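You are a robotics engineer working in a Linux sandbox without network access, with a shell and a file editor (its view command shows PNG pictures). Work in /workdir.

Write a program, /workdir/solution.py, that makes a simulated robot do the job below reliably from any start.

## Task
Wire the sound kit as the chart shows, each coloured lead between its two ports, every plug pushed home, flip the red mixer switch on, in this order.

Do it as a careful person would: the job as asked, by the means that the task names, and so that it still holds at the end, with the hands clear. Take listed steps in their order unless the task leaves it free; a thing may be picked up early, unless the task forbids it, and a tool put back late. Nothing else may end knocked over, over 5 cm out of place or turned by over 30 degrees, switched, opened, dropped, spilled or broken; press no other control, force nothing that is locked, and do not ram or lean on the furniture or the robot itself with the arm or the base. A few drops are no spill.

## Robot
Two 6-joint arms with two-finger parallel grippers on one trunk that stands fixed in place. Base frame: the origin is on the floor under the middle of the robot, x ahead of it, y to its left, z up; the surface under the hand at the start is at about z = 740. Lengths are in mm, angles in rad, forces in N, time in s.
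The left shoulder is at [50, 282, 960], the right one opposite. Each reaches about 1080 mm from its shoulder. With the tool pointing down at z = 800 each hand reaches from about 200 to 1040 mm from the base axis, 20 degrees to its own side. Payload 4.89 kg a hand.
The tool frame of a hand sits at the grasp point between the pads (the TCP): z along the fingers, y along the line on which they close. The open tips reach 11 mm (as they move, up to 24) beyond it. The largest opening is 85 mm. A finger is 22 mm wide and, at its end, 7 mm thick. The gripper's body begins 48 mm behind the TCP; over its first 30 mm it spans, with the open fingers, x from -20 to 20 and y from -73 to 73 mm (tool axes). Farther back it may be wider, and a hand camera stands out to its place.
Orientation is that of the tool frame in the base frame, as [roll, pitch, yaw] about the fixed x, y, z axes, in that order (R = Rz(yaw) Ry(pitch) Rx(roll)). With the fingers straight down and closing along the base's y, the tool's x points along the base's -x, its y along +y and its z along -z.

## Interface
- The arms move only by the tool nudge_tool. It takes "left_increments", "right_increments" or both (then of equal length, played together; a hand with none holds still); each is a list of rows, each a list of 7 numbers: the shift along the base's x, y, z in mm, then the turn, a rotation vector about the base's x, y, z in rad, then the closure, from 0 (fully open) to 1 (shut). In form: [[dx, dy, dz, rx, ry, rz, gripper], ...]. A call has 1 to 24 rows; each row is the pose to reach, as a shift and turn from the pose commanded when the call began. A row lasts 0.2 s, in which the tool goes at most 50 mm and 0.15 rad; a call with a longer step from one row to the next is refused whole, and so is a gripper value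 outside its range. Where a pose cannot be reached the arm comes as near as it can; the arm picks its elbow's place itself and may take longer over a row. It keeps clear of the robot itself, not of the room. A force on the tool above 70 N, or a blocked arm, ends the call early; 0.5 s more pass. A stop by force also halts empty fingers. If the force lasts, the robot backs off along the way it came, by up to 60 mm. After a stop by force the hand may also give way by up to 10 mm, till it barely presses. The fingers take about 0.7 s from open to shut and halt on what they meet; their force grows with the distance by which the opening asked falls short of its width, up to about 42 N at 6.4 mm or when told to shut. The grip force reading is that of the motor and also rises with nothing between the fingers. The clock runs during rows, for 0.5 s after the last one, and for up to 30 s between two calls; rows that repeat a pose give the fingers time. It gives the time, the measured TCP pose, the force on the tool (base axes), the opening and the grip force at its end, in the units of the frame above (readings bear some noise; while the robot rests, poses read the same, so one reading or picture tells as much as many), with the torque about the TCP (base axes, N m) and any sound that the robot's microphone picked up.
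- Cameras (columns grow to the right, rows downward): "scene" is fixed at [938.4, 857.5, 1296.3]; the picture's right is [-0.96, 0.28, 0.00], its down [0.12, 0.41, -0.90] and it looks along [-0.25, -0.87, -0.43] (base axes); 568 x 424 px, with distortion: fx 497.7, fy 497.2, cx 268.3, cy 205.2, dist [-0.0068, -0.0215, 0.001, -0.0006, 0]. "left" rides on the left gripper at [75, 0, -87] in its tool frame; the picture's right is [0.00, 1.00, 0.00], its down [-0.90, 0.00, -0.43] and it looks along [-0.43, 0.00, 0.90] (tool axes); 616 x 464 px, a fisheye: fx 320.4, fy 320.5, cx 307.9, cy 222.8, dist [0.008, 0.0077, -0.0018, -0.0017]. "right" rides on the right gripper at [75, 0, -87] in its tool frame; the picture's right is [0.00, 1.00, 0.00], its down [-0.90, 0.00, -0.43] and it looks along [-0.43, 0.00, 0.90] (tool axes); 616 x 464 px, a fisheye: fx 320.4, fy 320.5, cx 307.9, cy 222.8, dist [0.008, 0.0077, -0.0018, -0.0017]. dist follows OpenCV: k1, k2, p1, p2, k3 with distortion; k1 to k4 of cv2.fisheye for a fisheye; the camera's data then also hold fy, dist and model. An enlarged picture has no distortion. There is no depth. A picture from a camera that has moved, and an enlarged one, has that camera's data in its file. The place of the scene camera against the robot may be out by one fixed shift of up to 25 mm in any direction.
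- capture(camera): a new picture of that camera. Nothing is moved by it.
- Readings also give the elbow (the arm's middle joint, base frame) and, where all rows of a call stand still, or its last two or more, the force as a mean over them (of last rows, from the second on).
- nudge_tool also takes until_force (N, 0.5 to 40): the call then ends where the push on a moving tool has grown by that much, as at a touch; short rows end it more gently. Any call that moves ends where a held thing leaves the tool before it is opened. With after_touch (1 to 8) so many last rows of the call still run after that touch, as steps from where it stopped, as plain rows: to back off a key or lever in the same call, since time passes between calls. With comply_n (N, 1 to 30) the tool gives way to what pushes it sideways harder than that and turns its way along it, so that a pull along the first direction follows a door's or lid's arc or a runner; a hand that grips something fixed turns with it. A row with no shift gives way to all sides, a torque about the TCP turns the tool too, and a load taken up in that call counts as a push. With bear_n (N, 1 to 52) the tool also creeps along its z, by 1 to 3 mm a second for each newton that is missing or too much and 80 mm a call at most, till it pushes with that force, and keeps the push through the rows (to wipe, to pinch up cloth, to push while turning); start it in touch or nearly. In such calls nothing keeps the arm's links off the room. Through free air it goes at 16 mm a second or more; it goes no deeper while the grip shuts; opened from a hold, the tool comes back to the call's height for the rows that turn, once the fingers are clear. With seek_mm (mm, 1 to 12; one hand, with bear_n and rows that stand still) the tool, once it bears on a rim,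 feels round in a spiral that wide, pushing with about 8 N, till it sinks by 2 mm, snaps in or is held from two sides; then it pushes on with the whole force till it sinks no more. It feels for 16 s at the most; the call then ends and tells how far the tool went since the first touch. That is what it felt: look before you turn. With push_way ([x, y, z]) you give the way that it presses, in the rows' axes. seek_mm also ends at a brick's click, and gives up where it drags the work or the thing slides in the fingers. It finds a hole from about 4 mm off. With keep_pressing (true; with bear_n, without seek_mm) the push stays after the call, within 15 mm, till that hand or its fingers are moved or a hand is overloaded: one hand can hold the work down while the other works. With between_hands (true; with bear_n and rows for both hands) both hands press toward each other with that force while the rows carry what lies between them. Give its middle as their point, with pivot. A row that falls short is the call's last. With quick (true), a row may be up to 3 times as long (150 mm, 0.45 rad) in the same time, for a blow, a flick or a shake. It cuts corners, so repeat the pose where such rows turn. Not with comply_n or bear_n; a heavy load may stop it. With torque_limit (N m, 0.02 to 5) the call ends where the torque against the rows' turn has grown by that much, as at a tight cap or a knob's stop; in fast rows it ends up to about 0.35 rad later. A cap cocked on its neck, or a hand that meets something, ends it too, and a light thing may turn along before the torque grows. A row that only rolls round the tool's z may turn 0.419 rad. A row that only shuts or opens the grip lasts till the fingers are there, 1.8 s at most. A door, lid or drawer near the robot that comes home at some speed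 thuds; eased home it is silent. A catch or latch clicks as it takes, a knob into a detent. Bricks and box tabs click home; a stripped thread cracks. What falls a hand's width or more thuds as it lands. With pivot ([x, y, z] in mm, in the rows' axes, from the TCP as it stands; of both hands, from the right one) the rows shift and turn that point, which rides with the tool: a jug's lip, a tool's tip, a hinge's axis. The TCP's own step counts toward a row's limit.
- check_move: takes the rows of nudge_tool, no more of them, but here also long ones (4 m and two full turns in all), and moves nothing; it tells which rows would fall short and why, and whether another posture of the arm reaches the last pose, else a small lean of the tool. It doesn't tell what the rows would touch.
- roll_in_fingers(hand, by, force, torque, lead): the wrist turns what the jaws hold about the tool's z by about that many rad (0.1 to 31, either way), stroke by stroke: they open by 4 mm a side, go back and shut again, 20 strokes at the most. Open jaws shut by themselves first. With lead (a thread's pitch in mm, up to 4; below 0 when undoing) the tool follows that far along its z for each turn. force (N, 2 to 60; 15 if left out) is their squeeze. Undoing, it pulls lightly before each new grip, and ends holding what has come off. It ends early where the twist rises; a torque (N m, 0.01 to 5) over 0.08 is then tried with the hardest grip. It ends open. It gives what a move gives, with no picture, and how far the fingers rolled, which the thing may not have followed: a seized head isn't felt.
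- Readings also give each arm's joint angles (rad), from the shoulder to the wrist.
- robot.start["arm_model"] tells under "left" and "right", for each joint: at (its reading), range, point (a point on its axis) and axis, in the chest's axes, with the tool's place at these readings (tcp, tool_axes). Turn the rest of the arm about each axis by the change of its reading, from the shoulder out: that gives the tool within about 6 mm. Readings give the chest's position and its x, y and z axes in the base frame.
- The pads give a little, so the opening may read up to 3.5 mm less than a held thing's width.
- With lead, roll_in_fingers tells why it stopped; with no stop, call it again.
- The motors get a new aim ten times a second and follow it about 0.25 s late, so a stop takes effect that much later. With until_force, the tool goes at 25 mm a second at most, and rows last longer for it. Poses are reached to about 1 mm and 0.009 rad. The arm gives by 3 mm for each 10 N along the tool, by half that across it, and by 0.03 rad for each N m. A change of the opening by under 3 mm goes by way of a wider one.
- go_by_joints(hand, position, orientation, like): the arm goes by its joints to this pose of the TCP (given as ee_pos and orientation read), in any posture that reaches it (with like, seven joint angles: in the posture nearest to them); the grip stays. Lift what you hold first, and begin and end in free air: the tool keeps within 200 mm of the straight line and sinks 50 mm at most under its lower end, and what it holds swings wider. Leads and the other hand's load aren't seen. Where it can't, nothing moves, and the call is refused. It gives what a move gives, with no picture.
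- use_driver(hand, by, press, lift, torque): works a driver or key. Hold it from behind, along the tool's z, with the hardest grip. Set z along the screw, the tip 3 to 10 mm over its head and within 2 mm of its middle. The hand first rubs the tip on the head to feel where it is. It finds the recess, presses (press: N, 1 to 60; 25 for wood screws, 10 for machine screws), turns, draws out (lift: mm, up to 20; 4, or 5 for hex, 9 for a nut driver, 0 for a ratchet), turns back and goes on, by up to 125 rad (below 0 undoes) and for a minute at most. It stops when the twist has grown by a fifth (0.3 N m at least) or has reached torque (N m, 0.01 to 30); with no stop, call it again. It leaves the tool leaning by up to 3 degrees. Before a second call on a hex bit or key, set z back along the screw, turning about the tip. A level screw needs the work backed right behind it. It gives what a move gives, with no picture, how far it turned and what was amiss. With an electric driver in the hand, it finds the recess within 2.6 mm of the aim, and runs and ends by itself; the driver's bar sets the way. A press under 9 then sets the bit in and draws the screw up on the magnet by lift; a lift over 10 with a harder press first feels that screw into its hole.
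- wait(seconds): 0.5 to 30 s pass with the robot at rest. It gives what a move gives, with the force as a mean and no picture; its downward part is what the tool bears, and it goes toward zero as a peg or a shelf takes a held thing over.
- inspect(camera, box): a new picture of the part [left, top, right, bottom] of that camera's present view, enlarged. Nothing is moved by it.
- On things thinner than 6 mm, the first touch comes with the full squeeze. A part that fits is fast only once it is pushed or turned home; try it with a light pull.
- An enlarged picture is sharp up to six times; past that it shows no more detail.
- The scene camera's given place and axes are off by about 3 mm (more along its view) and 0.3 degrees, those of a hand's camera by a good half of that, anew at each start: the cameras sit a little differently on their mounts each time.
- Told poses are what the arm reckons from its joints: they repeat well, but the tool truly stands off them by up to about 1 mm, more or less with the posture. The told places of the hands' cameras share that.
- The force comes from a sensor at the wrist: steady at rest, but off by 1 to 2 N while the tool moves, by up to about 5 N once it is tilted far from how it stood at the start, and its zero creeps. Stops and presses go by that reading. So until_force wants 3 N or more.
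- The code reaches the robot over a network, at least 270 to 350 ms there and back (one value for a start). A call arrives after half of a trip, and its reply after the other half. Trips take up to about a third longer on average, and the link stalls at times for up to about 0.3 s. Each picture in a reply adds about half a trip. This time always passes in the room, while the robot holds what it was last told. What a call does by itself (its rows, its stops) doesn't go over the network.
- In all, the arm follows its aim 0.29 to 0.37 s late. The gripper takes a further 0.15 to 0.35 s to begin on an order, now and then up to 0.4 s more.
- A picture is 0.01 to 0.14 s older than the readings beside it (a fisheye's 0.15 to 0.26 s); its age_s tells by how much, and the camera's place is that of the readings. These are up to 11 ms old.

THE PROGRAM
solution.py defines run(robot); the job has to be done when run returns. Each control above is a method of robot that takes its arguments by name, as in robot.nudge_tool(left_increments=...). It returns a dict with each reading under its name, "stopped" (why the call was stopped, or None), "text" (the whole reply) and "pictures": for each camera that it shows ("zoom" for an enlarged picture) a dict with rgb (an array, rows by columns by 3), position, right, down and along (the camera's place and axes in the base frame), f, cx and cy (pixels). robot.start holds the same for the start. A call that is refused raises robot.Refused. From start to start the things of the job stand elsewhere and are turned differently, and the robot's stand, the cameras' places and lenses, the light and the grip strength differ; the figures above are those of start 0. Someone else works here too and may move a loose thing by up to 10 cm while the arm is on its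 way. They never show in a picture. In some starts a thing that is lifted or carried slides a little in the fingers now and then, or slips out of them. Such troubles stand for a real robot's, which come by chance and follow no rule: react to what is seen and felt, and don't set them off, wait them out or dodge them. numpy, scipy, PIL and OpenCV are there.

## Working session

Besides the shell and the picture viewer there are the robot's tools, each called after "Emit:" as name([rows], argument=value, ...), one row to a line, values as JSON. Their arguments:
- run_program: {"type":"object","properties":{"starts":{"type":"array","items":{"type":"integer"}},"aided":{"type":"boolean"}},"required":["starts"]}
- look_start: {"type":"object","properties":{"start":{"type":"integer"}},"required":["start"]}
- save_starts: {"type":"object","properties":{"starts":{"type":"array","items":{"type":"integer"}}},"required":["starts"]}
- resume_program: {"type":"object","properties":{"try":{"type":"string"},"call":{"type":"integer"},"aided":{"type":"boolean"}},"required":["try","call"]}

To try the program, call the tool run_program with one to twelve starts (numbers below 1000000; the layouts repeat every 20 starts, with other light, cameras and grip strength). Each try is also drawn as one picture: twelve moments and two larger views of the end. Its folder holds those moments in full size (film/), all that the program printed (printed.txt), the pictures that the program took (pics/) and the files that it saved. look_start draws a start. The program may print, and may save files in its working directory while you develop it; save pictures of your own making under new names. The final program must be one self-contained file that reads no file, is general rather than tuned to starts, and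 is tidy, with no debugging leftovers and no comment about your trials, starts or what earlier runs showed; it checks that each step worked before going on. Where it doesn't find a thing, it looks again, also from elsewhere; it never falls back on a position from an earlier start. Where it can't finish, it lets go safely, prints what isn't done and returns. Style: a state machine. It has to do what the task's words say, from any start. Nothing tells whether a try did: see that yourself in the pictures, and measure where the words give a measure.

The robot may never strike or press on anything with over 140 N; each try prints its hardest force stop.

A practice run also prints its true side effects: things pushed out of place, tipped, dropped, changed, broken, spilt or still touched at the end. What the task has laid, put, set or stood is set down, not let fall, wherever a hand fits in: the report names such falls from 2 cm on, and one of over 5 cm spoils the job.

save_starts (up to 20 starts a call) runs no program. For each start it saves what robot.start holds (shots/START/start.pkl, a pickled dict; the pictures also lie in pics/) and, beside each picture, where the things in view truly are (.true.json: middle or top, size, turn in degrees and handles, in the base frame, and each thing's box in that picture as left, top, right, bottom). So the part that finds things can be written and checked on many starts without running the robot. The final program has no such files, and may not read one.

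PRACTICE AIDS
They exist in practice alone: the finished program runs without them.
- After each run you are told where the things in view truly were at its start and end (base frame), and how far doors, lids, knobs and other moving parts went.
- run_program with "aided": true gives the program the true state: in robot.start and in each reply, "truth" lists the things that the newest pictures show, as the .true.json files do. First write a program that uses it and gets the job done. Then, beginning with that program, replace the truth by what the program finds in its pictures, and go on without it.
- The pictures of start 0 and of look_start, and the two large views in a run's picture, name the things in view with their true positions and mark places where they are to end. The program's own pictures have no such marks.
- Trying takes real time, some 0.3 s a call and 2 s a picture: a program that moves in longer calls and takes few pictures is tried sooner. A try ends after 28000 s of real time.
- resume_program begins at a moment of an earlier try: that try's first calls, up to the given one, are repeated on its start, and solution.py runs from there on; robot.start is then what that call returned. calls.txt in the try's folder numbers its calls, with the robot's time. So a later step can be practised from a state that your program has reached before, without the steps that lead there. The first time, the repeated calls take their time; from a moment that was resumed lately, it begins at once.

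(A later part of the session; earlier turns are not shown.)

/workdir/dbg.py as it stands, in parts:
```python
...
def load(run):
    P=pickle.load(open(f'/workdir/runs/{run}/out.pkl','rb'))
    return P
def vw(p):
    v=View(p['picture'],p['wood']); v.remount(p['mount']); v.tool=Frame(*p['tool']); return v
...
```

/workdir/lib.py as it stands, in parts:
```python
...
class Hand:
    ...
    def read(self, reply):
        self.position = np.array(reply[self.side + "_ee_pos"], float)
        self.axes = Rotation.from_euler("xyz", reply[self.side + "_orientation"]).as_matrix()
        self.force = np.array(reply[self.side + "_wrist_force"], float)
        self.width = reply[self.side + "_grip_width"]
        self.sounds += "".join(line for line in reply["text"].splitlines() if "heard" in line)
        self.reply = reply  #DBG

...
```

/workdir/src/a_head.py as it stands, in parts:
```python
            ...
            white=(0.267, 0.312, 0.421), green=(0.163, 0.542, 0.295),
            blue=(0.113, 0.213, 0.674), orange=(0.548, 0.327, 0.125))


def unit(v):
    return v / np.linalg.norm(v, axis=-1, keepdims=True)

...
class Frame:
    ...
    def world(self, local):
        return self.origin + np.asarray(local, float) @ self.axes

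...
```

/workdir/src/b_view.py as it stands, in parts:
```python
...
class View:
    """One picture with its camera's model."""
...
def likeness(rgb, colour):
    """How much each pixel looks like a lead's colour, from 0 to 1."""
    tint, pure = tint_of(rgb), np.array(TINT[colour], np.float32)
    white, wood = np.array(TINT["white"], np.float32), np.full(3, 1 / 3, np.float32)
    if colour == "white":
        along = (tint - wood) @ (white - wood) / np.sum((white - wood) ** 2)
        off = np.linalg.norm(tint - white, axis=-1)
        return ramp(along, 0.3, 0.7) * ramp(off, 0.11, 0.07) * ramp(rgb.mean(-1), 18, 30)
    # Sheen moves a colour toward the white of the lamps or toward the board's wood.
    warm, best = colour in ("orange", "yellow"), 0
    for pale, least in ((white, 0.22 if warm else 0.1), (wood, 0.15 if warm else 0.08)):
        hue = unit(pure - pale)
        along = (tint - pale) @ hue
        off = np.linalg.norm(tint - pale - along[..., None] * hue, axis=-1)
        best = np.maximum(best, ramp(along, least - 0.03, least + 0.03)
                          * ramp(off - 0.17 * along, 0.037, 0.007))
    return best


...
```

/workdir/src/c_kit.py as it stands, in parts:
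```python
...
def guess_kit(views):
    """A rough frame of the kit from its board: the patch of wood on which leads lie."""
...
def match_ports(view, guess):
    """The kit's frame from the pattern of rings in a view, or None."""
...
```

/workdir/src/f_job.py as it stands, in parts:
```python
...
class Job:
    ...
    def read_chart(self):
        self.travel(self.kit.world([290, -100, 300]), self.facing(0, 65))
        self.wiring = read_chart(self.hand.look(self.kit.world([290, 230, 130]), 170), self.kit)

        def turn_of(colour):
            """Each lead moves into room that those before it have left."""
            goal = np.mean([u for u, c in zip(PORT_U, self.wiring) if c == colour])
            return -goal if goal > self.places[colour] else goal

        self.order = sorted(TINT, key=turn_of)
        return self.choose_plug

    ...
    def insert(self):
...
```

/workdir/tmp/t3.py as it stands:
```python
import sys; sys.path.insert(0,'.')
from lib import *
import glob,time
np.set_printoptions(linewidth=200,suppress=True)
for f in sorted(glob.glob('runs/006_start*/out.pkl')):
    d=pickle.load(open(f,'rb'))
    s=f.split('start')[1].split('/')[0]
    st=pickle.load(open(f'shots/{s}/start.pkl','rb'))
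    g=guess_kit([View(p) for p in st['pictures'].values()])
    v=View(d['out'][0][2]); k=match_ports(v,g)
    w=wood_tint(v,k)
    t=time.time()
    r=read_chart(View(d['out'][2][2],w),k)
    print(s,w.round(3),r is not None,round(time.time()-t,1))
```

View /workdir/tmp/m.png

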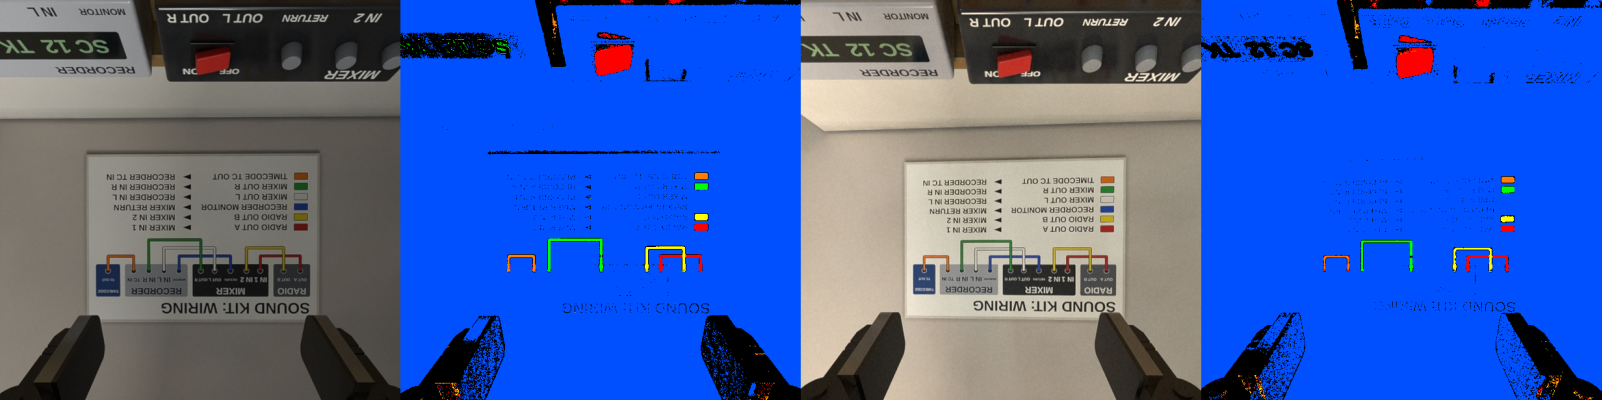

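```bash
cd /workdir && python3 - <<'E'
s=open('src/b_view.py').read()
s=s.replace('''    warm, best = colour in ("orange", "yellow"), 0
    for pale, least in ((white, 0.22 if warm else 0.1), (wood, 0.15 if warm else 0.08)):
''','''    best = 0
    for pale, least in zip((white, wood), LEAST_TINT[colour]):
''')
open('src/b_view.py','w').write(s)
s=open('src/a_head.py').read()
s=s.replace('''orange=(0.548, 0.327, 0.125))
''','''orange=(0.548, 0.327, 0.125))
# How far a tint has to be from white, and from wood, to count as that colour.
LEAST_TINT = dict(red=(0.1, 0.1), yellow=(0.22, 0.15), green=(0.1, 0.08), blue=(0.1, 0.21),
                  orange=(0.22, 0.15))
''')
open('src/a_head.py','w').write(s)
s=open('src/f_job.py').read()
s=s.replace("self.kit.world([290, 230, 130]), 170)","self.kit.world([290, 230, 160]), 150)")
open('src/f_job.py','w').write(s)
E
python3 build.py lib; python3 build.py; python3 tmp/t3.py | grep -o "'): [0-9]*.*" | tr '\n' ' '; cat > tmp/t10.py <<'E'
import sys; sys.path.insert(0,'.')
from dbg import *
for s in range(1,7):
    P=load(f'010_start{s}')
    st=pickle.load(open(f'shots/{s}/start.pkl','rb'))
    g=guess_kit([View(p) for p in st['pictures'].values()])
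    k=match_ports(View(P[0]['picture']),g)
    print(read_chart(vw(P[-1]),k) is not None)
E
python3 tmp/t10.py | cut -c110-; python3 tmp/t7.py | cut -c1-50
```

```text
'): 40}) '): 52}) '): 57}) '): 48}) '): 46}) '): 37}) '): 39}) '): 47}) '): 55}) '): 35}) '): 44}) '): 39}) ge', 'orange'): 29})

ge', 'orange'): 32})

ge', 'orange'): 26})

ge', 'orange'): 32})

ge', 'orange'): 42})

ge', 'orange'): 36})

orange [376.7 -63.7   5.7] 0.6 0.76 [376.7 -63.8  
orange [323.5 -66.9   5.3] 0.6 0.89 [323.5 -66.9  
white [152.6 -63.8   7.2] 1.1 0.97 [152.6 -64.    
white [124.4 -80.7   6.8] -0.6 0.97 [124.3 -80.7  
yellow [ 40.7 -63.8   7. ] 0.6 0.92 [ 40.7 -63.9  
yellow [-13.5 -63.6   6.8] 0.5 0.92 [-13.5 -63.7  
red [212.8 -63.4   6.7] 0.6 0.94 [212.7 -63.4   6.
red [262.5 -72.3   7. ] 1.0 0.9 [262.4 -72.4   6.8
blue [436.4 -63.6   6. ] 0.5 0.99 [436.4 -63.6   5
blue [487.5 -72.8   5.6] 1.5 0.93 [487.4 -72.8   5
green [548.7 -63.3   6.7] 0.4 0.68 [548.7 -63.4   
green [548.8 -63.5   6.8] 0.4 0.68 [548.8 -63.6   
green [548.6 -63.3   6.6] 0.7 0.69 [548.7 -63.5   
```

Emit:
run_program(starts=[1,2,3,4,5,6], aided=true)

```text
start 1: the program ran to its end; ended at 689 s after 334 calls; force stops 0; side effects: none; picture: runs/011_start1/film.png
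truly, at the start (base frame, mm): red lead middle [698.0, 126.0, 752.0]; red plug middle [796.0, 63.0, 756.0], turned -136.0 degrees; red plug middle [759.0, 27.0, 756.0], turned -136.0 degrees; yellow lead middle [858.0, 283.0, 752.0]; yellow plug middle [956.0, 220.0, 756.0], turned -136.0 degrees; yellow plug middle [919.0, 183.0, 756.0], turned -136.0 degrees; blue lead middle [538.0, -31.0, 752.0]; blue plug middle [630.0, -88.0, 755.0], turned -136.0 degrees; blue plug middle [593.0, -125.0, 755.0], turned -136.0 degrees; white lead middle [778.0, 204.0, 752.0]; white plug middle [876.0, 141.0, 756.0], turned -136.0 degrees; white plug middle [839.0, 105.0, 756.0], turned -136.0 degrees; green lead middle [458.0, -110.0, 752.0]; green plug middle [556.0, -172.0, 756.0], turned -136.0 degrees; green plug middle [519.0, -209.0, 756.0], turned -136.0 degrees; orange lead middle [618.0, 48.0, 752.0]
truly, at the end (base frame, mm): red lead middle [874.0, 204.0, 767.0]; red plug middle [994.0, 166.0, 781.0], turned -135.0 degrees; red plug middle [909.0, 81.0, 781.0], turned -136.0 degrees; yellow lead middle [842.0, 171.0, 765.0]; yellow plug middle [959.0, 130.0, 781.0], turned -136.0 degrees; yellow plug middle [878.0, 52.0, 781.0], turned -136.0 degrees; blue lead middle [713.0, 41.0, 767.0]; blue plug middle [839.0, 24.0, 781.0], turned -135.0 degrees; blue plug middle [728.0, -85.0, 781.0], turned -136.0 degrees; white lead middle [686.0, 12.0, 768.0]; white plug middle [810.0, -15.0, 781.0], turned -136.0 degrees; white plug middle [700.0, -123.0, 781.0], turned -136.0 degrees; green lead middle [624.0, -57.0, 767.0]; green plug middle [780.0, -45.0, 781.0], turned -135.0 degrees; green plug middle [534.0, -211.0, 756.0], turned 153.0 degrees; orange lead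 middle [540.0, -127.0, 762.0]
1 -0.7  1.2]
484 insert 6 73 234
  held #73 green [299.3 -62.   31.8] yaw -0.3 pitch -0.2 share 0.93 | err [-0.4  1.2 -0.1] tilt 90
  slid [-0.4  0.5 -0.1] [0.001 0.001 0.004]
  ring [-0.4  0.   0.5]
  entry True [  0.4 -22.6  -0.3] [ 2.3 -0.3  0.5]
  push [0.3 2.3 0. ] [ 2.1 -9.5  0.6] heard: snap
  home #74 green [299.4   1.3  32.6] yaw -0.1 pitch 0.1 share 1.00 | err [-0.4  0.2  0.6] tilt 90
500 choose_plug 6 75 242
   spot green [601. -56.   7.] 60.0 0.56
504 measure_plug 9 76 244
  lying #78 green [598.7 -58.8   7.3] yaw 63.9 pitch 0.5 share 0.74 | err [0.4 1.4 0.3] tilt 90
514 grasp 9 79 250
  down False [0.5 0.  5.2] [ 0.6  0.9 10.6]
  grasp 0.8 [1.6 2.  7.7]
  LAG [1. 1. 2.]
526 choose_plug 9 79 254
  LAG [-0.7 -0.6 -2. ]
   spot green [599. -55.   7.] 70.0 0.58
532 measure_plug 9 80 257
  lying #82 green [597.5 -56.3   7.2] yaw 72.2 pitch 0.3 share 0.76 | err [0.4 0.3 0.2] tilt 90
542 grasp 9 83 263
  down False [0.5 0.2 6.3] [ 0.2  0.8 10.3]
  grasp 0.0 [ 1.2 -0.6  7.3]
  LAG [1.  0.4 2.2]
554 choose_plug 9 83 267
  LAG [ 0.  -0.6 -2.3]
   spot green [598. -54.   7.] 70.0 0.55
559 measure_plug 9 84 270
  lying #86 green [597.3 -55.    6.6] yaw 72.7 pitch 0.2 share 0.74 | err [ 0.9  1.  -0.4] tilt 90
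569 grasp 9 87 276
  down False [-0.6  1.3  2.2] [ 0.4  0.1 22.4]
  grasp 0.0 [ 0.8 -0.1  1.2]
580 choose_plug 9 87 280
   spot green [599. -54.   7.] 70.0 0.54
585 measure_plug 9 88 283
  lying #90 green [597.  -55.1   7.3] yaw 72.3 pitch 0.4 share 0.69 | err [0.5 0.8 0.3] tilt 90
596 grasp 9 91 289
  down False [-0.7  1.5  2.6] [ 0.2 -0.3 20.8]
  grasp 0.0 [0.7 0.7 0.3]
606 choose_plug 9 91 293
   spot green [598. -54.   7.] 70.0 0.5
611 measure_plug 9 92 296
  lying #94 green [597.4 -54.9   6.8] yaw 71.9 pitch 0.9 share 0.75 | err [ 1.   1.  -0.3] tilt 90
622 grasp 9 95 302
  down False [0.  1.1 3.1] [ 0.   0.3 21.1]
  grasp 0.0 [ 0.9 -0.4  1.3]
631 choose_plug 9 95 306
   spot green [599. -54.   7.] 70.0 0.58
636 measure_plug 9 96 309
  lying #98 green [596.9 -55.2   7.3] yaw 72.0 pitch -0.1 share 0.74 | err [0.4 0.7 0.3] tilt 90
647 grasp 9 99 315
  down False [0.1 0.8 3.1] [ 0.3 -0.7 20.9]
  grasp 0.0 [ 1.2 -0.8  1. ]
658 choose_plug 9 99 319
   spot green [598. -54.   7.] 70.0 0.52
663 measure_plug 9 100 322
  lying #102 green [596.9 -55.2   7.3] yaw 71.6 pitch 0.1 share 0.64 | err [0.4 0.7 0.3] tilt 90
673 grasp 9 103 328
  down False [-0.5 -0.3  2.1] [ 0.1 -0.4 21.3]
  grasp 0.0 [ 1.1 -0.9  1. ]
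684 choose_plug 9 103 332
684 finish 9 103 332

start 2: the program ran to its end; ended at 654 s after 316 calls; force stops 0; side effects: none; picture: runs/011_start2/film.png
truly, at the start (base frame, mm): red lead middle [676.0, 145.0, 752.0]; red plug middle [770.0, 77.0, 756.0], turned -139.0 degrees; red plug middle [731.0, 43.0, 756.0], turned -139.0 degrees; yellow lead middle [845.0, 293.0, 752.0]; yellow plug middle [939.0, 224.0, 756.0], turned -139.0 degrees; yellow plug middle [900.0, 190.0, 756.0], turned -139.0 degrees; blue lead middle [507.0, -2.0, 752.0]; blue plug middle [596.0, -65.0, 755.0], turned -139.0 degrees; blue plug middle [557.0, -99.0, 755.0], turned -139.0 degrees; white lead middle [761.0, 219.0, 752.0]; white plug middle [855.0, 150.0, 756.0], turned -139.0 degrees; white plug middle [816.0, 116.0, 756.0], turned -139.0 degrees; green lead middle [423.0, -76.0, 752.0]; green plug middle [517.0, -144.0, 756.0], turned -139.0 degrees; green plug middle [478.0, -178.0, 756.0], turned -139.0 degrees; orange lead middle [592.0, 72.0, 752.0]
truly, at the end (base frame, mm): red lead middle [856.0, 213.0, 767.0]; red plug middle [974.0, 168.0, 781.0], turned -139.0 degrees; red plug middle [884.0, 89.0, 781.0], turned -139.0 degrees; yellow lead middle [823.0, 183.0, 765.0]; yellow plug middle [937.0, 135.0, 781.0], turned -139.0 degrees; yellow plug middle [852.0, 61.0, 781.0], turned -139.0 degrees; blue lead middle [686.0, 61.0, 767.0]; blue plug middle [810.0, 36.0, 781.0], turned -139.0 degrees; blue plug middle [693.0, -66.0, 781.0], turned -139.0 degrees; white lead middle [657.0, 33.0, 768.0]; white plug middle [779.0, -2.0, 781.0], turned -139.0 degrees; white plug middle [664.0, -102.0, 781.0], turned -139.0 degrees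; green lead middle [613.0, -4.0, 767.0]; green plug middle [748.0, -29.0, 781.0], turned -139.0 degrees; green plug middle [629.0, -132.0, 781.0], turned -139.0 degrees; orange lead middle [525.0, -93.0, 779.0]
slid [ 0.2 -0.1 -0.9] [ 0.13  -0.011  0.248]
  ring [-1.3 -0.  -0.1]
  entry False [  5.3 -30.1   0.6] [7.4 0.2 0.5]
  seek [ 11.1 -26.9  -4.9] [ 6.4 -4.2  1.4] None
  LAG [ 2.5 -1.3 -0.4]
  home #84 green [456.5  -2.2  31.9] yaw 0.2 pitch 0.0 share 0.00 | err [-17.4  26.4  21.4] tilt 95
577 choose_plug 9 85 275
   spot green [478. -27.   7.] 20.0 0.97
581 measure_plug 9 86 278
  lying #88 green [477.6 -29.6   9.7] yaw 23.3 pitch 5.1 share 0.88 | err [ 1.7 -0.7 -1.2] tilt 95
591 grasp 9 89 284
  down True [-0.6 -1.3 -0.3] [ 0.7 -0.1 -0.1]
  grasp 13.9 [-0.7 -1.7  0.1]
599 carry 9 89 287
  carried 13.9 [ 0.1 -2.6  0.3]
602 insert 9 89 288
  held #89 green [458.7 -61.9  31.6] yaw -0.0 pitch -0.4 share 1.00 | err [ 1.6 -0.3 -1.9] tilt 89
  slid [-0.7 -0.1  0.2] [0.001 0.001 0.003]
  ring [-1.3  0.   0. ]
  entry True [ -0.5 -21.9   0.7] [1.  0.5 0.1]
  push [-0.2  1.3  0.7] [ -2.  -12.4   2.4] heard: snap
  home #90 green [456.5   0.7  32. ] yaw -0.0 pitch -0.1 share 0.96 | err [ 1.7 -0.6 -1.5] tilt 89
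618 choose_plug 9 91 296
618 check_wiring 9 91 296
  check #91 orange [5.797e+02 1.000e-01 3.250e+01] yaw 1.0 pitch 1.5 share 0.71
  check #91 orange [5.028e+02 3.000e-01 3.210e+01] yaw 0.9 pitch 0.4 share 0.83
  check #91 green [456.8   0.7  31.9] yaw 0.0 pitch -0.2 share 0.75 | err [ 1.9 -0.6 -1.6] tilt 89
  check #92 white [4.104e+02 3.000e-01 3.230e+01] yaw 0.2 pitch 0.7 share 1.00 | err [ 1.6 -1.4 -1.3] tilt 90
  check #92 blue [364.7   0.4  32.1] yaw 0.7 pitch 0.2 share 0.93 | err [ 1.3 -1.2 -1.5] tilt 90
  check #92 green [299.4   0.7  32. ] yaw 0.1 pitch -0.0 share 0.93 | err [ 2.  -1.1 -1.5] tilt 90
  check #93 white [257.2   1.3  32.3] yaw -0.1 pitch 0.8 share 1.00 | err [ 0.9 -0.5 -1.3] tilt 90
  check #93 blue [209.3   1.3  32.1] yaw -0.3 pitch 0.3 share 0.96 | err [ 1.4 -0.1 -1.5] tilt 90
  check #93 yellow [161.4   1.6  32.2] yaw 0.5 pitch 0.4 share 0.75 | err [ 1.4 -0.6 -1.4] tilt 90
  check #94 red [119.3   1.2  32. ] yaw 0.2 pitch 0.1 share 0.96 | err [ 1.9 -0.8 -1.5] tilt 90
  check #94 yellow [49.4  1.7 32.3] yaw 0.4 pitch 0.8 share 0.57 | err [ 2.1 -0.5 -1.3] tilt 90
  check #94 red [-0.5  0.6 32.1] yaw 0.1 pitch 0.2 share 0.93 | err [ 1.8 -1.  -1.4] tilt 90
629 switch_on 9 95 304
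  rocker 4598 [279.7  48.   81.2] [264.4  29.2  70.4] [295.6  65.2  92. ] 0.153
  press False [ 0.4 -0.2  1.4] [-0.9 -2.3  2.5] heard: click
645 switch_on 9 97 311
  rocker 4207 [280.7  47.9  81.1] [265.6  30.4  70.4] [296.8  64.   90.8] -0.219
651 finish 9 99 315

start 3: the program ran to its end; ended at 568 s after 283 calls; force stops 0; side effects: none; picture: runs/011_start3/film.png
truly, at the start (base frame, mm): red lead middle [722.0, 254.0, 752.0]; red plug middle [817.0, 186.0, 756.0], turned -138.0 degrees; red plug middle [778.0, 151.0, 756.0], turned -138.0 degrees; yellow lead middle [889.0, 402.0, 752.0]; yellow plug middle [984.0, 335.0, 756.0], turned -138.0 degrees; yellow plug middle [946.0, 300.0, 756.0], turned -138.0 degrees; blue lead middle [555.0, 105.0, 752.0]; blue plug middle [645.0, 43.0, 755.0], turned -138.0 degrees; blue plug middle [606.0, 8.0, 755.0], turned -138.0 degrees; white lead middle [806.0, 328.0, 752.0]; white plug middle [901.0, 260.0, 756.0], turned -138.0 degrees; white plug middle [862.0, 226.0, 756.0], turned -138.0 degrees; green lead middle [472.0, 30.0, 752.0]; green plug middle [566.0, -38.0, 756.0], turned -138.0 degrees; green plug middle [528.0, -72.0, 756.0], turned -138.0 degrees; orange lead middle [639.0, 179.0, 752.0]
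truly, at the end (base frame, mm): red lead middle [902.0, 322.0, 767.0]; red plug middle [1020.0, 279.0, 781.0], turned -138.0 degrees; red plug middle [931.0, 199.0, 781.0], turned -138.0 degrees; yellow lead middle [868.0, 292.0, 765.0]; yellow plug middle [983.0, 245.0, 781.0], turned -138.0 degrees; yellow plug middle [899.0, 171.0, 781.0], turned -138.0 degrees; blue lead middle [733.0, 168.0, 767.0]; blue plug middle [858.0, 145.0, 781.0], turned -138.0 degrees; blue plug middle [742.0, 41.0, 781.0], turned -139.0 degrees; white lead middle [705.0, 139.0, 768.0]; white plug middle [828.0, 107.0, 781.0], turned -138.0 degrees; white plug middle [713.0, 4.0, 781.0], turned -138.0 degrees; green lead middle [660.0, 103.0, 767.0]; green plug middle [796.0, 79.0, 781.0], turned -138.0 degrees; green plug middle [676.0, -24.0, 781.0], turned -138.0 degrees; orange lead middle [629.0, -19.0, 790.0]
tilt 89
480 choose_plug 6 75 239
   spot green [601. -56.   7.] 60.0 0.59
483 measure_plug 9 76 241
  lying #78 green [598.1 -59.1   7.4] yaw 64.2 pitch 0.6 share 0.79 | err [ 1.1  0.3 -0.7] tilt 90
494 grasp 9 79 247
  down True [1.5 1.8 4.1] [0.6 0.4 1.8]
  grasp 14.1 [ 1.3 -0.8  9.1]
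503 carry 9 79 250
  carried 14.1 [ 0.5 -0.6  0.2]
507 insert 9 79 251
  held #79 green [458.7 -62.3  32.9] yaw -0.5 pitch 0.6 share 0.51 | err [-1.   0.6 -0.1] tilt 88
  slid [ 0.4 -0.7  0.1] [-0.004  0.009 -0.011]
  ring [-0.   0.   0.9]
  entry False [  0.2 -28.   -0.1] [-0.1 -1.1  1. ]
  seek [-0.6 -4.9 -0.3] [ 0.2 -0.6 -0.1] stopped in row 3 (left hand): it sank and bears again, or is held from two sides; the commanded pose is now the measured one
  push [-1.1  0.1 -0.3] [  0.6 -15.8   2.9] 
  push [-1.   0.6 -0.4] [  1.2 -19.    3.5] 
  push [-0.8  1.4 -0.7] [  2.3 -21.6   3.3] 
  push [-0.7  1.9 -0.6] [  2.2 -24.7   3.5] 
  home #80 green [458.   -0.8  32.8] yaw -0.2 pitch -0.1 share 0.93 | err [ 1.2  0.7 -0.1] tilt 89
532 choose_plug 9 81 263
532 check_wiring 9 81 263
  check #81 orange [5.80e+02 5.00e-01 3.23e+01] yaw 2.8 pitch 1.1 share 0.75
  check #81 orange [503.6   2.8  31.8] yaw -0.1 pitch -0.6 share 0.67
  check #81 green [ 4.578e+02 -3.000e-01  3.210e+01] yaw 0.4 pitch 0.4 share 0.92 | err [ 0.9  1.2 -0.9] tilt 89
  check #82 white [411.4   2.3  32.3] yaw -0.2 pitch 0.6 share 1.00 | err [ 0.9  0.1 -0.7] tilt 90
  check #82 blue [365.6   2.2  32.1] yaw 0.3 pitch 0.4 share 0.96 | err [ 1.2  0.4 -0.9] tilt 90
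  check #82 green [299.6   2.4  32.1] yaw 0.1 pitch 0.2 share 1.00 | err [ 0.8  1.1 -0.9] tilt 90
  check #83 white [257.8   1.9  32.3] yaw -0.3 pitch 0.7 share 1.00 | err [ 1.7  0.3 -0.7] tilt 90
  check #83 blue [210.    1.8  32.1] yaw -0.6 pitch 0.3 share 0.96 | err [ 1.6  0.5 -0.9] tilt 90
  check #83 yellow [161.9   1.7  32. ] yaw 0.0 pitch -0.1 share 0.86 | err [ 1.3  0.6 -1. ] tilt 90
  check #84 red [119.8   1.9  32.1] yaw -0.3 pitch 0.3 share 1.00 | err [ 1.7  0.5 -0.9] tilt 90
  check #84 yellow [49.6  1.6 32.1] yaw -0.4 pitch 0.2 share 0.82 | err [ 1.   0.  -0.9] tilt 90
  check #84 red [-0.2  1.7 32.1] yaw 0.1 pitch 0.2 share 1.00 | err [ 1.3  0.9 -0.9] tilt 90
543 switch_on 9 85 271
  rocker 5168 [279.1  47.7  81.3] [264.4  29.2  69.2] [295.6  66.4  92. ] 0.149
  press False [-0.2  0.   1.4] [ 0.5 -1.   2.5] heard: click
559 switch_on 9 87 278
  rocker 4910 [280.6  48.   81.1] [265.6  30.4  69.2] [296.8  66.4  92. ] -0.23
564 finish 9 89 282

start 4: the program ran to its end; ended at 625 s after 293 calls; force stops 0; side effects: none; picture: runs/011_start4/film.png
truly, at the start (base frame, mm): red lead middle [677.0, 126.0, 752.0]; red plug middle [779.0, 70.0, 756.0], turned -132.0 degrees; red plug middle [745.0, 31.0, 756.0], turned -132.0 degrees; yellow lead middle [827.0, 293.0, 752.0]; yellow plug middle [929.0, 236.0, 756.0], turned -132.0 degrees; yellow plug middle [894.0, 198.0, 756.0], turned -132.0 degrees; blue lead middle [528.0, -40.0, 752.0]; blue plug middle [624.0, -92.0, 755.0], turned -132.0 degrees; blue plug middle [589.0, -130.0, 755.0], turned -132.0 degrees; white lead middle [752.0, 209.0, 752.0]; white plug middle [854.0, 153.0, 756.0], turned -132.0 degrees; white plug middle [819.0, 114.0, 756.0], turned -132.0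 degrees; green lead middle [453.0, -124.0, 752.0]; green plug middle [555.0, -181.0, 756.0], turned -132.0 degrees; green plug middle [520.0, -219.0, 756.0], turned -132.0 degrees; orange lead middle [603.0, 43.0, 752.0]
truly, at the end (base frame, mm): red lead middle [848.0, 214.0, 767.0]; red plug middle [971.0, 184.0, 781.0], turned -132.0 degrees; red plug middle [890.0, 95.0, 781.0], turned -132.0 degrees; yellow lead middle [818.0, 181.0, 765.0]; yellow plug middle [937.0, 147.0, 781.0], turned -132.0 degrees; yellow plug middle [862.0, 63.0, 781.0], turned -132.0 degrees; blue lead middle [697.0, 42.0, 767.0]; blue plug middle [824.0, 33.0, 781.0], turned -132.0 degrees; blue plug middle [720.0, -83.0, 781.0], turned -132.0 degrees; white lead middle [672.0, 11.0, 768.0]; white plug middle [798.0, -8.0, 781.0], turned -132.0 degrees; white plug middle [695.0, -123.0, 781.0], turned -132.0 degrees; green lead middle [632.0, -31.0, 767.0]; green plug middle [770.0, -40.0, 781.0], turned -132.0 degrees; green plug middle [662.0, -155.0, 781.0], turned -132.0 degrees; orange lead middle [619.0, -150.0, 791.0]
.2 -58.1   6.8] yaw 62.6 pitch 0.6 share 0.67 | err [ 1.3 -0.1 -1.6] tilt 90
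524 grasp 9 79 246
  down False [-0.6  2.4  2.9] [1.2 0.5 9.3]
  grasp 3.1 [ 1.1 -0.2  7.8]
  LAG [0.8 0.  3.8]
537 choose_plug 9 79 250
  LAG [-1.2 -0.2 -3. ]
  LAG [-1.1  0.  -2.4]
   spot green [599. -60.   7.] 70.0 0.67
542 measure_plug 9 80 253
  lying #82 green [596.8 -58.1   6.6] yaw 66.9 pitch 0.7 share 0.76 | err [ 1.4 -0.5 -1.8] tilt 90
553 grasp 9 83 259
  down True [-0.9  2.   4.7] [0.5 0.1 2.6]
  grasp 14.4 [-0.1  1.4  4.5]
562 carry 9 83 262
  carried 13.9 [-0.7 -1.1  0.3]
566 insert 9 83 263
  held #83 green [459.9 -61.5  31.8] yaw 0.7 pitch 1.0 share 0.93 | err [ 0.5  1.  -1.7] tilt 90
  slid [-0.6 -0.4  0.5] [-0.007 -0.009 -0.021]
  ring [0.4 0.  0.5]
  entry True [ -1.  -22.6  -0.7] [-1.6 -1.5 -1.1]
  push [-0.3  0.4 -0.9] [ -0.4 -16.    0.3] 
  push [-0.3  0.8 -0.9] [  0.1 -19.3   0.9] 
  push [-0.3  1.5 -1. ] [  0.3 -23.2   0.8] 
  home #84 green [458.3  -0.9  32.4] yaw -0.3 pitch -0.2 share 1.00 | err [ 0.6 -0.2 -0.9] tilt 89
585 choose_plug 9 85 273
585 check_wiring 9 85 273
  check #85 orange [579.8   0.6  32.1] yaw 0.5 pitch 0.3 share 0.54
  check #85 orange [504.2   4.3  32.1] yaw 0.4 pitch 0.4 share 0.50
  check #85 green [ 4.579e+02 -3.000e-01  3.200e+01] yaw -0.1 pitch 0.2 share 0.83 | err [ 0.2  0.5 -1.4] tilt 89
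  check #86 white [411.9   2.1  32.2] yaw 0.0 pitch 0.5 share 1.00 | err [ 0.  -0.3 -1.2] tilt 90
  check #86 blue [366.2   1.8  32.1] yaw 0.6 pitch 0.4 share 0.96 | err [ 0.7 -0.4 -1.3] tilt 90
  check #86 green [300.3   2.2  32. ] yaw 0.2 pitch 0.1 share 0.93 | err [ 0.3 -0.4 -1.4] tilt 90
  check #87 white [258.    1.8  32.1] yaw -0.1 pitch 0.4 share 1.00 | err [ 0.6 -0.3 -1.3] tilt 90
  check #87 blue [210.2   1.7  32.1] yaw -0.3 pitch 0.2 share 1.00 | err [ 0.7 -0.3 -1.4] tilt 90
  check #87 yellow [162.3   1.6  32. ] yaw 0.2 pitch -0.1 share 0.82 | err [ 0.4 -0.6 -1.4] tilt 90
  check #88 red [120.    1.2  32.1] yaw 0.1 pitch 0.3 share 0.96 | err [ 0.6 -0.4 -1.3] tilt 90
  check #88 yellow [49.8  1.2 32.3] yaw -0.1 pitch 0.9 share 0.68 | err [ 0.6 -0.6 -1.1] tilt 90
  check #88 red [-0.1  1.2 32.1] yaw -0.1 pitch 0.2 share 1.00 | err [ 0.9 -1.2 -1.3] tilt 90
598 switch_on 9 89 281
  rocker 5027 [279.8  47.5  81.4] [264.4  29.2  69.2] [295.6  66.4  92. ] 0.15
  press False [0.1 0.  1.2] [-0.2 -1.   1.3] heard: click
615 switch_on 9 91 288
  rocker 4812 [281.1  47.   81.7] [266.8  29.2  70.4] [298.   65.2  92. ] -0.228
621 finish 9 93 292

start 5: the program ran to its end; ended at 696 s after 333 calls; force stops 0; side effects: none; picture: runs/011_start5/film.png
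truly, at the start (base frame, mm): red lead middle [648.0, 178.0, 752.0]; red plug middle [747.0, 116.0, 756.0], turned -134.0 degrees; red plug middle [711.0, 79.0, 756.0], turned -134.0 degrees; yellow lead middle [805.0, 338.0, 752.0]; yellow plug middle [904.0, 277.0, 756.0], turned -134.0 degrees; yellow plug middle [868.0, 240.0, 756.0], turned -134.0 degrees; blue lead middle [491.0, 17.0, 752.0]; blue plug middle [585.0, -38.0, 755.0], turned -134.0 degrees; blue plug middle [549.0, -75.0, 755.0], turned -134.0 degrees; white lead middle [727.0, 257.0, 752.0]; white plug middle [826.0, 197.0, 756.0], turned -134.0 degrees; white plug middle [789.0, 159.0, 756.0], turned -134.0 degrees; green lead middle [414.0, -63.0, 752.0]; green plug middle [513.0, -124.0, 756.0], turned -134.0 degrees; green plug middle [476.0, -161.0, 756.0], turned -134.0 degrees; orange lead middle [570.0, 97.0, 752.0]
truly, at the end (base frame, mm): red lead middle [822.0, 260.0, 766.0]; red plug middle [943.0, 224.0, 781.0], turned -134.0 degrees; red plug middle [859.0, 138.0, 781.0], turned -134.0 degrees; yellow lead middle [791.0, 226.0, 765.0]; yellow plug middle [909.0, 188.0, 781.0], turned -134.0 degrees; yellow plug middle [830.0, 108.0, 781.0], turned -134.0 degrees; blue lead middle [665.0, 93.0, 766.0]; blue plug middle [790.0, 79.0, 781.0], turned -134.0 degrees; blue plug middle [682.0, -32.0, 781.0], turned -135.0 degrees; white lead middle [637.0, 62.0, 768.0]; white plug middle [763.0, 39.0, 781.0], turned -134.0 degrees; white plug middle [656.0, -71.0, 781.0], turned -135.0 degrees; green lead middle [578.0, -7.0, 766.0]; green plug middle [733.0, 9.0, 781.0], turned -134.0 degrees; green plug middle [493.0, -165.0, 756.0], turned 158.0 degrees; orange lead middle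 [500.0, -77.0, 765.0]
5 -61.5  32.1] yaw -0.5 pitch -1.3 share 0.61 | err [-1.8 -0.3 -0.1] tilt 95
  slid [-1.5  0.6 -0.5] [0.009 0.009 0.019]
  ring [-0.7 -0.   0.5]
  entry True [  1.  -22.4  -0.6] [ 1.9 -1.9 -1.6]
  push [0.9 1.9 0.8] [  3.4 -14.4   3. ] 
  push [0.9 2.6 0.9] [  3.4 -14.8   3.1] heard: snap
  home #74 green [299.5   0.4  32.5] yaw -0.1 pitch 0.3 share 0.96 | err [-1.9 -1.3  0.2] tilt 91
504 choose_plug 6 75 241
   spot green [596. -57.   7.] 60.0 0.49
508 measure_plug 9 76 243
  lying #78 green [596.2 -58.5   6.7] yaw 65.0 pitch 0.2 share 0.78 | err [-1.1 -0.4 -0.6] tilt 90
518 grasp 9 79 249
  down False [-0.8  0.6  4.1] [0.9 0.5 8.5]
  grasp 2.4 [1.3 2.  8.1]
  LAG [1.9 0.5 3.3]
534 choose_plug 9 79 253
  LAG [-0.9 -0.1 -3.2]
  LAG [-0.5 -0.5 -2.3]
   spot green [601. -54.   7.] 70.0 0.56
539 measure_plug 9 80 256
  lying #82 green [597.3 -52.4   6.9] yaw 68.5 pitch -0.9 share 0.68 | err [-1.6 -1.1 -0.3] tilt 90
550 grasp 9 83 262
  down False [-1.1  2.3  1.2] [ 0.7  0.  21.3]
  grasp 2.7 [-0.4  0.7 -0.6]
560 choose_plug 9 83 266
   spot green [602. -52.   7.] 70.0 0.56
565 measure_plug 9 84 269
  lying #86 green [597.4 -52.3   6.7] yaw 68.4 pitch -1.3 share 0.71 | err [-1.5 -1.  -0.4] tilt 90
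576 grasp 9 87 275
  down False [-0.8  2.1  0.1] [ 1.   0.1 20.2]
  grasp 2.7 [-0.6  1.5  0.4]
586 choose_plug 9 87 279
   spot green [601. -54.   7.] 70.0 0.6
591 measure_plug 9 88 282
  lying #90 green [597.6 -52.3   7. ] yaw 68.1 pitch 0.4 share 0.69 | err [-1.3 -1.  -0.3] tilt 90
602 grasp 9 91 288
  down False [0.3 1.7 0.9] [ 0.9  0.3 19.9]
  grasp 2.7 [-1.   0.6  0.2]
613 choose_plug 9 91 292
   spot green [599. -54.   7.] 70.0 0.6
618 measure_plug 9 92 295
  lying #94 green [598.  -52.1   5.2] yaw 68.1 pitch -5.4 share 0.61 | err [-0.9 -0.8 -1.6] tilt 90
628 grasp 9 95 301
  down False [-0.1  2.4  1.4] [ 0.6  0.6 20.9]
  grasp 2.7 [-0.2  0.3  0.2]
639 choose_plug 9 95 305
   spot green [599. -54.   7.] 70.0 0.64
644 measure_plug 9 96 308
  lying #98 green [597.6 -52.1   5.5] yaw 68.3 pitch -5.3 share 0.62 | err [-1.3 -0.8 -1.3] tilt 90
655 grasp 9 99 314
  down False [-1.   1.7  1.1] [ 0.5 -0.  20.7]
  grasp 2.4 [-0.3  0.   0. ]
665 choose_plug 9 99 318
   spot green [599. -54.   7.] 70.0 0.66
670 measure_plug 9 100 321
  lying #102 green [596.5 -52.7   7.5] yaw 66.5 pitch -7.8 share 0.58 | err [-2.3 -1.5  0.9] tilt 90
681 grasp 9 103 327
  down False [-0.1  0.9  0.9] [ 0.4 -0.3 19.2]
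  grasp 2.4 [ 0.5 -0.8  0.2]
691 choose_plug 9 103 331
691 finish 9 103 331

start 6: the program ran to its end; ended at 659 s after 314 calls; force stops 0; side effects: none; picture: runs/011_start6/film.png
truly, at the start (base frame, mm): red lead middle [689.0, 124.0, 752.0]; red plug middle [788.0, 63.0, 756.0], turned -134.0 degrees; red plug middle [752.0, 26.0, 756.0], turned -134.0 degrees; yellow lead middle [845.0, 285.0, 752.0]; yellow plug middle [944.0, 224.0, 756.0], turned -134.0 degrees; yellow plug middle [908.0, 187.0, 756.0], turned -134.0 degrees; blue lead middle [532.0, -36.0, 752.0]; blue plug middle [626.0, -91.0, 755.0], turned -134.0 degrees; blue plug middle [590.0, -129.0, 755.0], turned -134.0 degrees; white lead middle [767.0, 204.0, 752.0]; white plug middle [866.0, 144.0, 756.0], turned -134.0 degrees; white plug middle [830.0, 106.0, 756.0], turned -134.0 degrees; green lead middle [454.0, -117.0, 752.0]; green plug middle [553.0, -177.0, 756.0], turned -134.0 degrees; green plug middle [517.0, -214.0, 756.0], turned -134.0 degrees; orange lead middle [610.0, 44.0, 752.0]
truly, at the end (base frame, mm): red lead middle [863.0, 205.0, 767.0]; red plug middle [984.0, 170.0, 781.0], turned -134.0 degrees; red plug middle [900.0, 84.0, 781.0], turned -134.0 degrees; yellow lead middle [831.0, 172.0, 765.0]; yellow plug middle [949.0, 134.0, 781.0], turned -134.0 degrees; yellow plug middle [871.0, 54.0, 781.0], turned -134.0 degrees; blue lead middle [705.0, 39.0, 767.0]; blue plug middle [832.0, 25.0, 781.0], turned -134.0 degrees; blue plug middle [723.0, -87.0, 781.0], turned -134.0 degrees; white lead middle [679.0, 9.0, 768.0]; white plug middle [804.0, -15.0, 781.0], turned -134.0 degrees; white plug middle [696.0, -126.0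, 781.0], turned -134.0 degrees; green lead middle [636.0, -31.0, 769.0]; green plug middle [774.0, -45.0, 781.0], turned -134.0 degrees; green plug middle [662.0, -156.0, 781.0], turned -134.0 degrees; orange lead middle [615.0, -154.0, 790.0]
share 0.76 | err [ 0.9 -1.1 -1.2] tilt 90
559 grasp 9 83 267
  down False [-0.4  0.8  5.2] [1.  0.5 9.4]
  grasp 0.3 [ 1.8  1.1 12.1]
  LAG [2.7 0.7 5.5]
572 choose_plug 9 83 271
  LAG [-1.3 -0.3 -4.2]
  LAG [-1.1 -0.9 -2.1]
   spot green [598. -54.   7.] 70.0 0.49
577 measure_plug 9 84 274
  LAG [-0.5  0.1 -2. ]
  lying #86 green [593.7 -55.3   7.4] yaw 71.7 pitch 0.4 share 0.74 | err [ 0.7 -1.  -0.8] tilt 90
588 grasp 9 87 280
  down True [1.3 0.5 1.1] [-0.5 -0.6 -0.4]
  grasp 13.4 [0.6 0.4 1.9]
596 carry 9 87 283
  carried 14.1 [ 0.  -1.6 -0.2]
601 insert 9 87 284
  held #87 green [458.4 -63.5  31.4] yaw 0.5 pitch -0.6 share 0.49 | err [ 0.4 -1.5 -0.8] tilt 89
  slid [ 0.7  0.5 -0.2] [ 0.003 -0.008  0.008]
  ring [0.2 0.  0.8]
  entry True [ -0.1 -22.   -0.4] [-2.3  0.5 -0.6]
  push [-0.3 -0.4 -0.1] [ -0.3 -17.5   3.3] 
  push [-0.3  0.2  0.1] [ -0.1 -21.2   3.7] 
  push [-0.4  0.9  0.1] [  0.3 -24.3   4.1] 
  home #88 green [458.5  -0.9  32.6] yaw 0.0 pitch -0.3 share 0.96 | err [ 1.2 -1.1 -0.6] tilt 89
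621 choose_plug 9 89 294
621 check_wiring 9 89 294
  check #89 orange [5.802e+02 4.000e-01 3.210e+01] yaw 2.5 pitch 0.4 share 0.79
  check #89 orange [504.3   4.8  32.2] yaw 0.4 pitch 0.7 share 0.68
  check #89 green [ 4.582e+02 -2.000e-01  3.200e+01] yaw 0.5 pitch 0.2 share 0.92 | err [ 0.8 -0.5 -1.2] tilt 89
  check #90 white [412.2   2.4  32.2] yaw -0.0 pitch 0.4 share 1.00 | err [ 0.1 -1.2 -1. ] tilt 90
  check #90 blue [366.3   2.4  32. ] yaw 0.1 pitch 0.2 share 0.96 | err [ 1.  -1.3 -1.2] tilt 90
  check #90 green [300.2   2.5  32.1] yaw -0.1 pitch 0.2 share 0.96 | err [ 0.6 -0.4 -1.1] tilt 90
  check #91 white [258.    2.2  32.2] yaw -0.2 pitch 0.5 share 1.00 | err [ 0.8 -1.2 -1. ] tilt 90
  check #91 blue [210.1   2.2  32.1] yaw -0.4 pitch 0.2 share 1.00 | err [ 1.1 -1.3 -1.2] tilt 90
  check #91 yellow [162.    2.1  32.1] yaw -0.2 pitch 0.1 share 0.86 | err [ 0.9 -1.1 -1.1] tilt 90
  check #92 red [120.1   2.3  32.1] yaw 0.1 pitch 0.3 share 1.00 | err [ 0.7 -0.7 -1.1] tilt 90
  check #92 yellow [50.   2.3 32.2] yaw -0.1 pitch 0.6 share 0.68 | err [ 0.7 -0.8 -1. ] tilt 90
  check #92 red [ 0.2  2.2 32.1] yaw 0.2 pitch 0.2 share 1.00 | err [ 1.1 -0.8 -1.1] tilt 90
633 switch_on 9 93 302
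  rocker 4906 [279.9  48.6  81.5] [264.4  30.4  70.4] [295.6  66.4  92. ] 0.147
  press False [-2.1 -2.7  0.8] [-1.  -2.5  1.1] heard: click
650 switch_on 9 95 309
  rocker 4655 [281.2  48.4  81.2] [266.8  30.4  70.4] [298.   66.4  92. ] -0.23
655 finish 9 97 313
```

```bash
cd /workdir
for s in 1 2 3 4 5 6; do echo "== $s"; python3 - $s <<'E'
import sys,re,numpy as np
L=open(f'/workdir/runs/011_start{sys.argv[1]}/printed.txt').read().splitlines()
for i,l in enumerate(L):
    bad=False
    if 'slid' in l:
        v=[float(x) for x in re.findall(r'-?[\d.]+(?:e-?\d+)?',l)]
        if np.linalg.norm(v[:3])>1.3 or abs(v[3])>0.03: print(L[i-1]);bad=True
    if 'ring' in l and 'check' not in l and 'wiring' not in l:
        bad='None' in l or max(abs(float(x)) for x in re.findall(r'-?[\d.]+',l))>2
    if 'carried' in l: bad=float(l.split()[1])<11.5
    if 'seek' in l or 'STOP' in l: bad=True
    m=re.search(r'(lying|home|held) #(\d+).*share (\S+)',l)
    if m and float(m[3])<0.55: bad=True
    if m and m[1]=='lying' and int(m[2])<77: print('   ',l[:70].split('pitch')[0].replace('  lying ',''),end=';') if 'yaw 0.' not in l and 'yaw -0.' not in l else 0
    if bad: print('\n',l[:130])
E
done 2>&1 | grep -v '^\s*$' | cut -c1-330; python3 dbg.py 011_start1 4 0.6 75 76 77 78
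```

```text
== 1
    #18 orange [324.1 -67.7   5.9] yaw -57.6 ;    #30 white [125.5 -80.2   7.5] yaw -68.1 ;  held #31 white [257.7 -61.3  30.7] yaw -0.1 pitch -7.0 share 0.82 | err [0.4 2.4 0.3] tilt 89
   slid [-1.5  0.3 -1.2] [0.05  0.005 0.109]
    #42 yellow [-13.3 -63.5   7.1] yaw -33.2 ;    #54 red [263.3 -70.1   6.8] yaw 59.0 ;    #66 blue [488.  -71.2   6.2] yaw 63.8 ;  held #67 blue [364.8 -60.2  32.4] yaw 0.3 pitch -0.4 share 0.93 | err [-0.2  1.4  0.5] tilt 89
   slid [-1.7  0.5  0.1] [0.003 0.002 0.007]
== 2
    #18 orange [324.6 -67.6   6.2] yaw -58.5 ;    #30 white [125.1 -80.1   7.3] yaw -67.8 ;    #42 yellow [-13.7 -63.3   6.9] yaw -34.5 ;    #54 red [261.  -72.3   7. ] yaw 59.6 ;    #66 blue [487.1 -72.5   6.6] yaw 65.0 ;
   held #83 green [463.6 -62.9  27.3] yaw 1.4 pitch -15.8 share 0.42 | err [ 0.7 -1.5 -0.9] tilt 74
  held #83 green [463.6 -62.9  27.3] yaw 1.4 pitch -15.8 share 0.42 | err [ 0.7 -1.5 -0.9] tilt 74
   slid [ 0.2 -0.1 -0.9] [ 0.13  -0.011  0.248]
   seek [ 11.1 -26.9  -4.9] [ 6.4 -4.2  1.4] None
   home #84 green [456.5  -2.2  31.9] yaw 0.2 pitch 0.0 share 0.00 | err [-17.4  26.4  21.4] tilt 95
== 3
    #18 orange [324.3 -66.5   5.7] yaw -59.6 ;  held #19 orange [504.6 -61.4  32.5] yaw -0.8 pitch -0.7 share 0.96
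   slid [-0.8 -1.1 -0.1] [0.006 0.008 0.017]
    #30 white [118.6 -75.8   7.2] yaw -66.2 ;    #42 yellow [-13.2 -63.9   7.2] yaw -34.4 ;  held #43 yellow [ 51.1 -60.8  32.5] yaw -0.4 pitch -0.2 share 0.96 | err [ 0.9  0.5 -0.5] tilt 90
   slid [-0.5 -1.2  0.2] [ 0.002 -0.002  0.005]
  held #49 red [  1.1 -62.3  31.6] yaw 0.1 pitch -0.4 share 1.00 | err [ 1.8  0.6 -0.3] tilt 89
   slid [ 0.3 -1.3  0.3] [ 0.002 -0.002  0.006]
    #54 red [260.5 -73.2   7.3] yaw 59.7 ;  held #55 red [120.9 -62.3  31.8] yaw 0.2 pitch 0.2 share 1.00 | err [ 1.2  0.6 -1.2] tilt 90
   slid [ 0.6 -1.2  0.3] [ 0.001 -0.002  0.002]
    #66 blue [487.4 -72.2   6.1] yaw 64.9 ;  held #67 blue [366.8 -62.7  31.5] yaw 0.2 pitch -0.6 share 0.89 | err [ 0.7  1.3 -1.3] tilt 89
   slid [ 0.6 -1.2  0.2] [ 0.003 -0.005  0.009]
   held #79 green [458.7 -62.3  32.9] yaw -0.5 pitch 0.6 share 0.51 | err [-1.   0.6 -0.1] tilt 88
   seek [-0.6 -4.9 -0.3] [ 0.2 -0.6 -0.1] stopped in row 3 (left hand): it sank and bears again, or is held from two sides; the com
== 4
    #18 orange [324.5 -67.7   6. ] yaw -60.2 ;    #30 white [129.2 -81.8   7. ] yaw -67.6 ;    #42 yellow [-13.8 -63.6   6.6] yaw -35.0 ;    #54 red [261.7 -71.8   6.7] yaw 59.0 ;    #66 blue [487.2 -72.1   5.9] yaw 66.4 ;== 5
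  held #13 orange [579.7 -61.7  32.2] yaw -0.1 pitch -0.4 share 1.00
   slid [-1.1  1.4 -0.2] [0.003 0.001 0.007]
    #18 orange [324.3 -67.8   6.5] yaw -58.7 ;  held #19 orange [502.4 -62.7  32.2] yaw -0.2 pitch -0.4 share 1.00
   slid [-0.   1.4 -0.2] [0.001 0.004 0.003]
  held #25 white [410.2 -61.8  31.9] yaw 0.0 pitch -0.7 share 0.96 | err [-2.2 -1.2 -0.3] tilt 89
   slid [-1.1  1.4 -0.1] [0.004 0.004 0.012]
    #30 white [119.9 -76.3   7.5] yaw -66.8 ;  held #37 yellow [160.6 -61.8  32.6] yaw -0.2 pitch 0.2 share 1.00 | err [-1.4 -0.2  0.4] tilt 90
   slid [-1.2  1.4 -0.1] [-0.001  0.002 -0.004]
    #42 yellow [-13.4 -63.3   7.4] yaw -34.6 ;  held #43 yellow [ 48.1 -61.5  31.9] yaw -0.5 pitch -0.4 share 1.00 | err [-1.5 -0.7 -0.4] tilt 89
   slid [-1.1  1.4  0.2] [0.002 0.005 0.005]
  held #49 red [ -1.6 -61.6  32.2] yaw -0.5 pitch -1.0 share 1.00 | err [-1.6 -0.1  0. ] tilt 89
   slid [-1.7  1.4 -0. ] [0.006 0.007 0.016]
    #54 red [262.7 -70.9   6.5] yaw 59.1 ;  held #55 red [118.4 -60.4  32.9] yaw -0.0 pitch -0.2 share 1.00 | err [-1.9 -0.1 -0.3] tilt 89
   slid [-2.2  1.4 -0.3] [ 0.001 -0.001  0.002]
  held #61 blue [208.2 -61.4  32.1] yaw -0.7 pitch 0.1 share 0.96 | err [-1.6 -0.1 -0.2] tilt 90
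   slid [-1.5  1.4  0.2] [0.001 0.01  0.002]
    #66 blue [487.3 -70.9   6.3] yaw 63.6 ;  held #67 blue [364.2 -61.6  32.1] yaw 0.5 pitch 0.2 share 0.96 | err [-1.6 -1.1 -0.2] tilt 90
   slid [-1.6  1.3  0.1] [ 0.001 -0.005  0.003]
  held #73 green [299.5 -61.5  32.1] yaw -0.5 pitch -1.3 share 0.61 | err [-1.8 -0.3 -0.1] tilt 95
   slid [-1.5  0.6 -0.5] [0.009 0.009 0.019]
== 6
    #18 orange [324.5 -66.7   6.2] yaw -59.1 ;    #30 white [129.9 -79.9   6.9] yaw -66.3 ;    #42 yellow [-14.4 -63.3   6.8] yaw -35.9 ;    #54 red [262.9 -71.4   7. ] yaw 58.9 ;    #66 blue [487.4 -72.1   5.7] yaw 64.0 ;
   held #87 green [458.4 -63.5  31.4] yaw 0.5 pitch -0.6 share 0.49 | err [ 0.4 -1.5 -0.8] tilt 89
```

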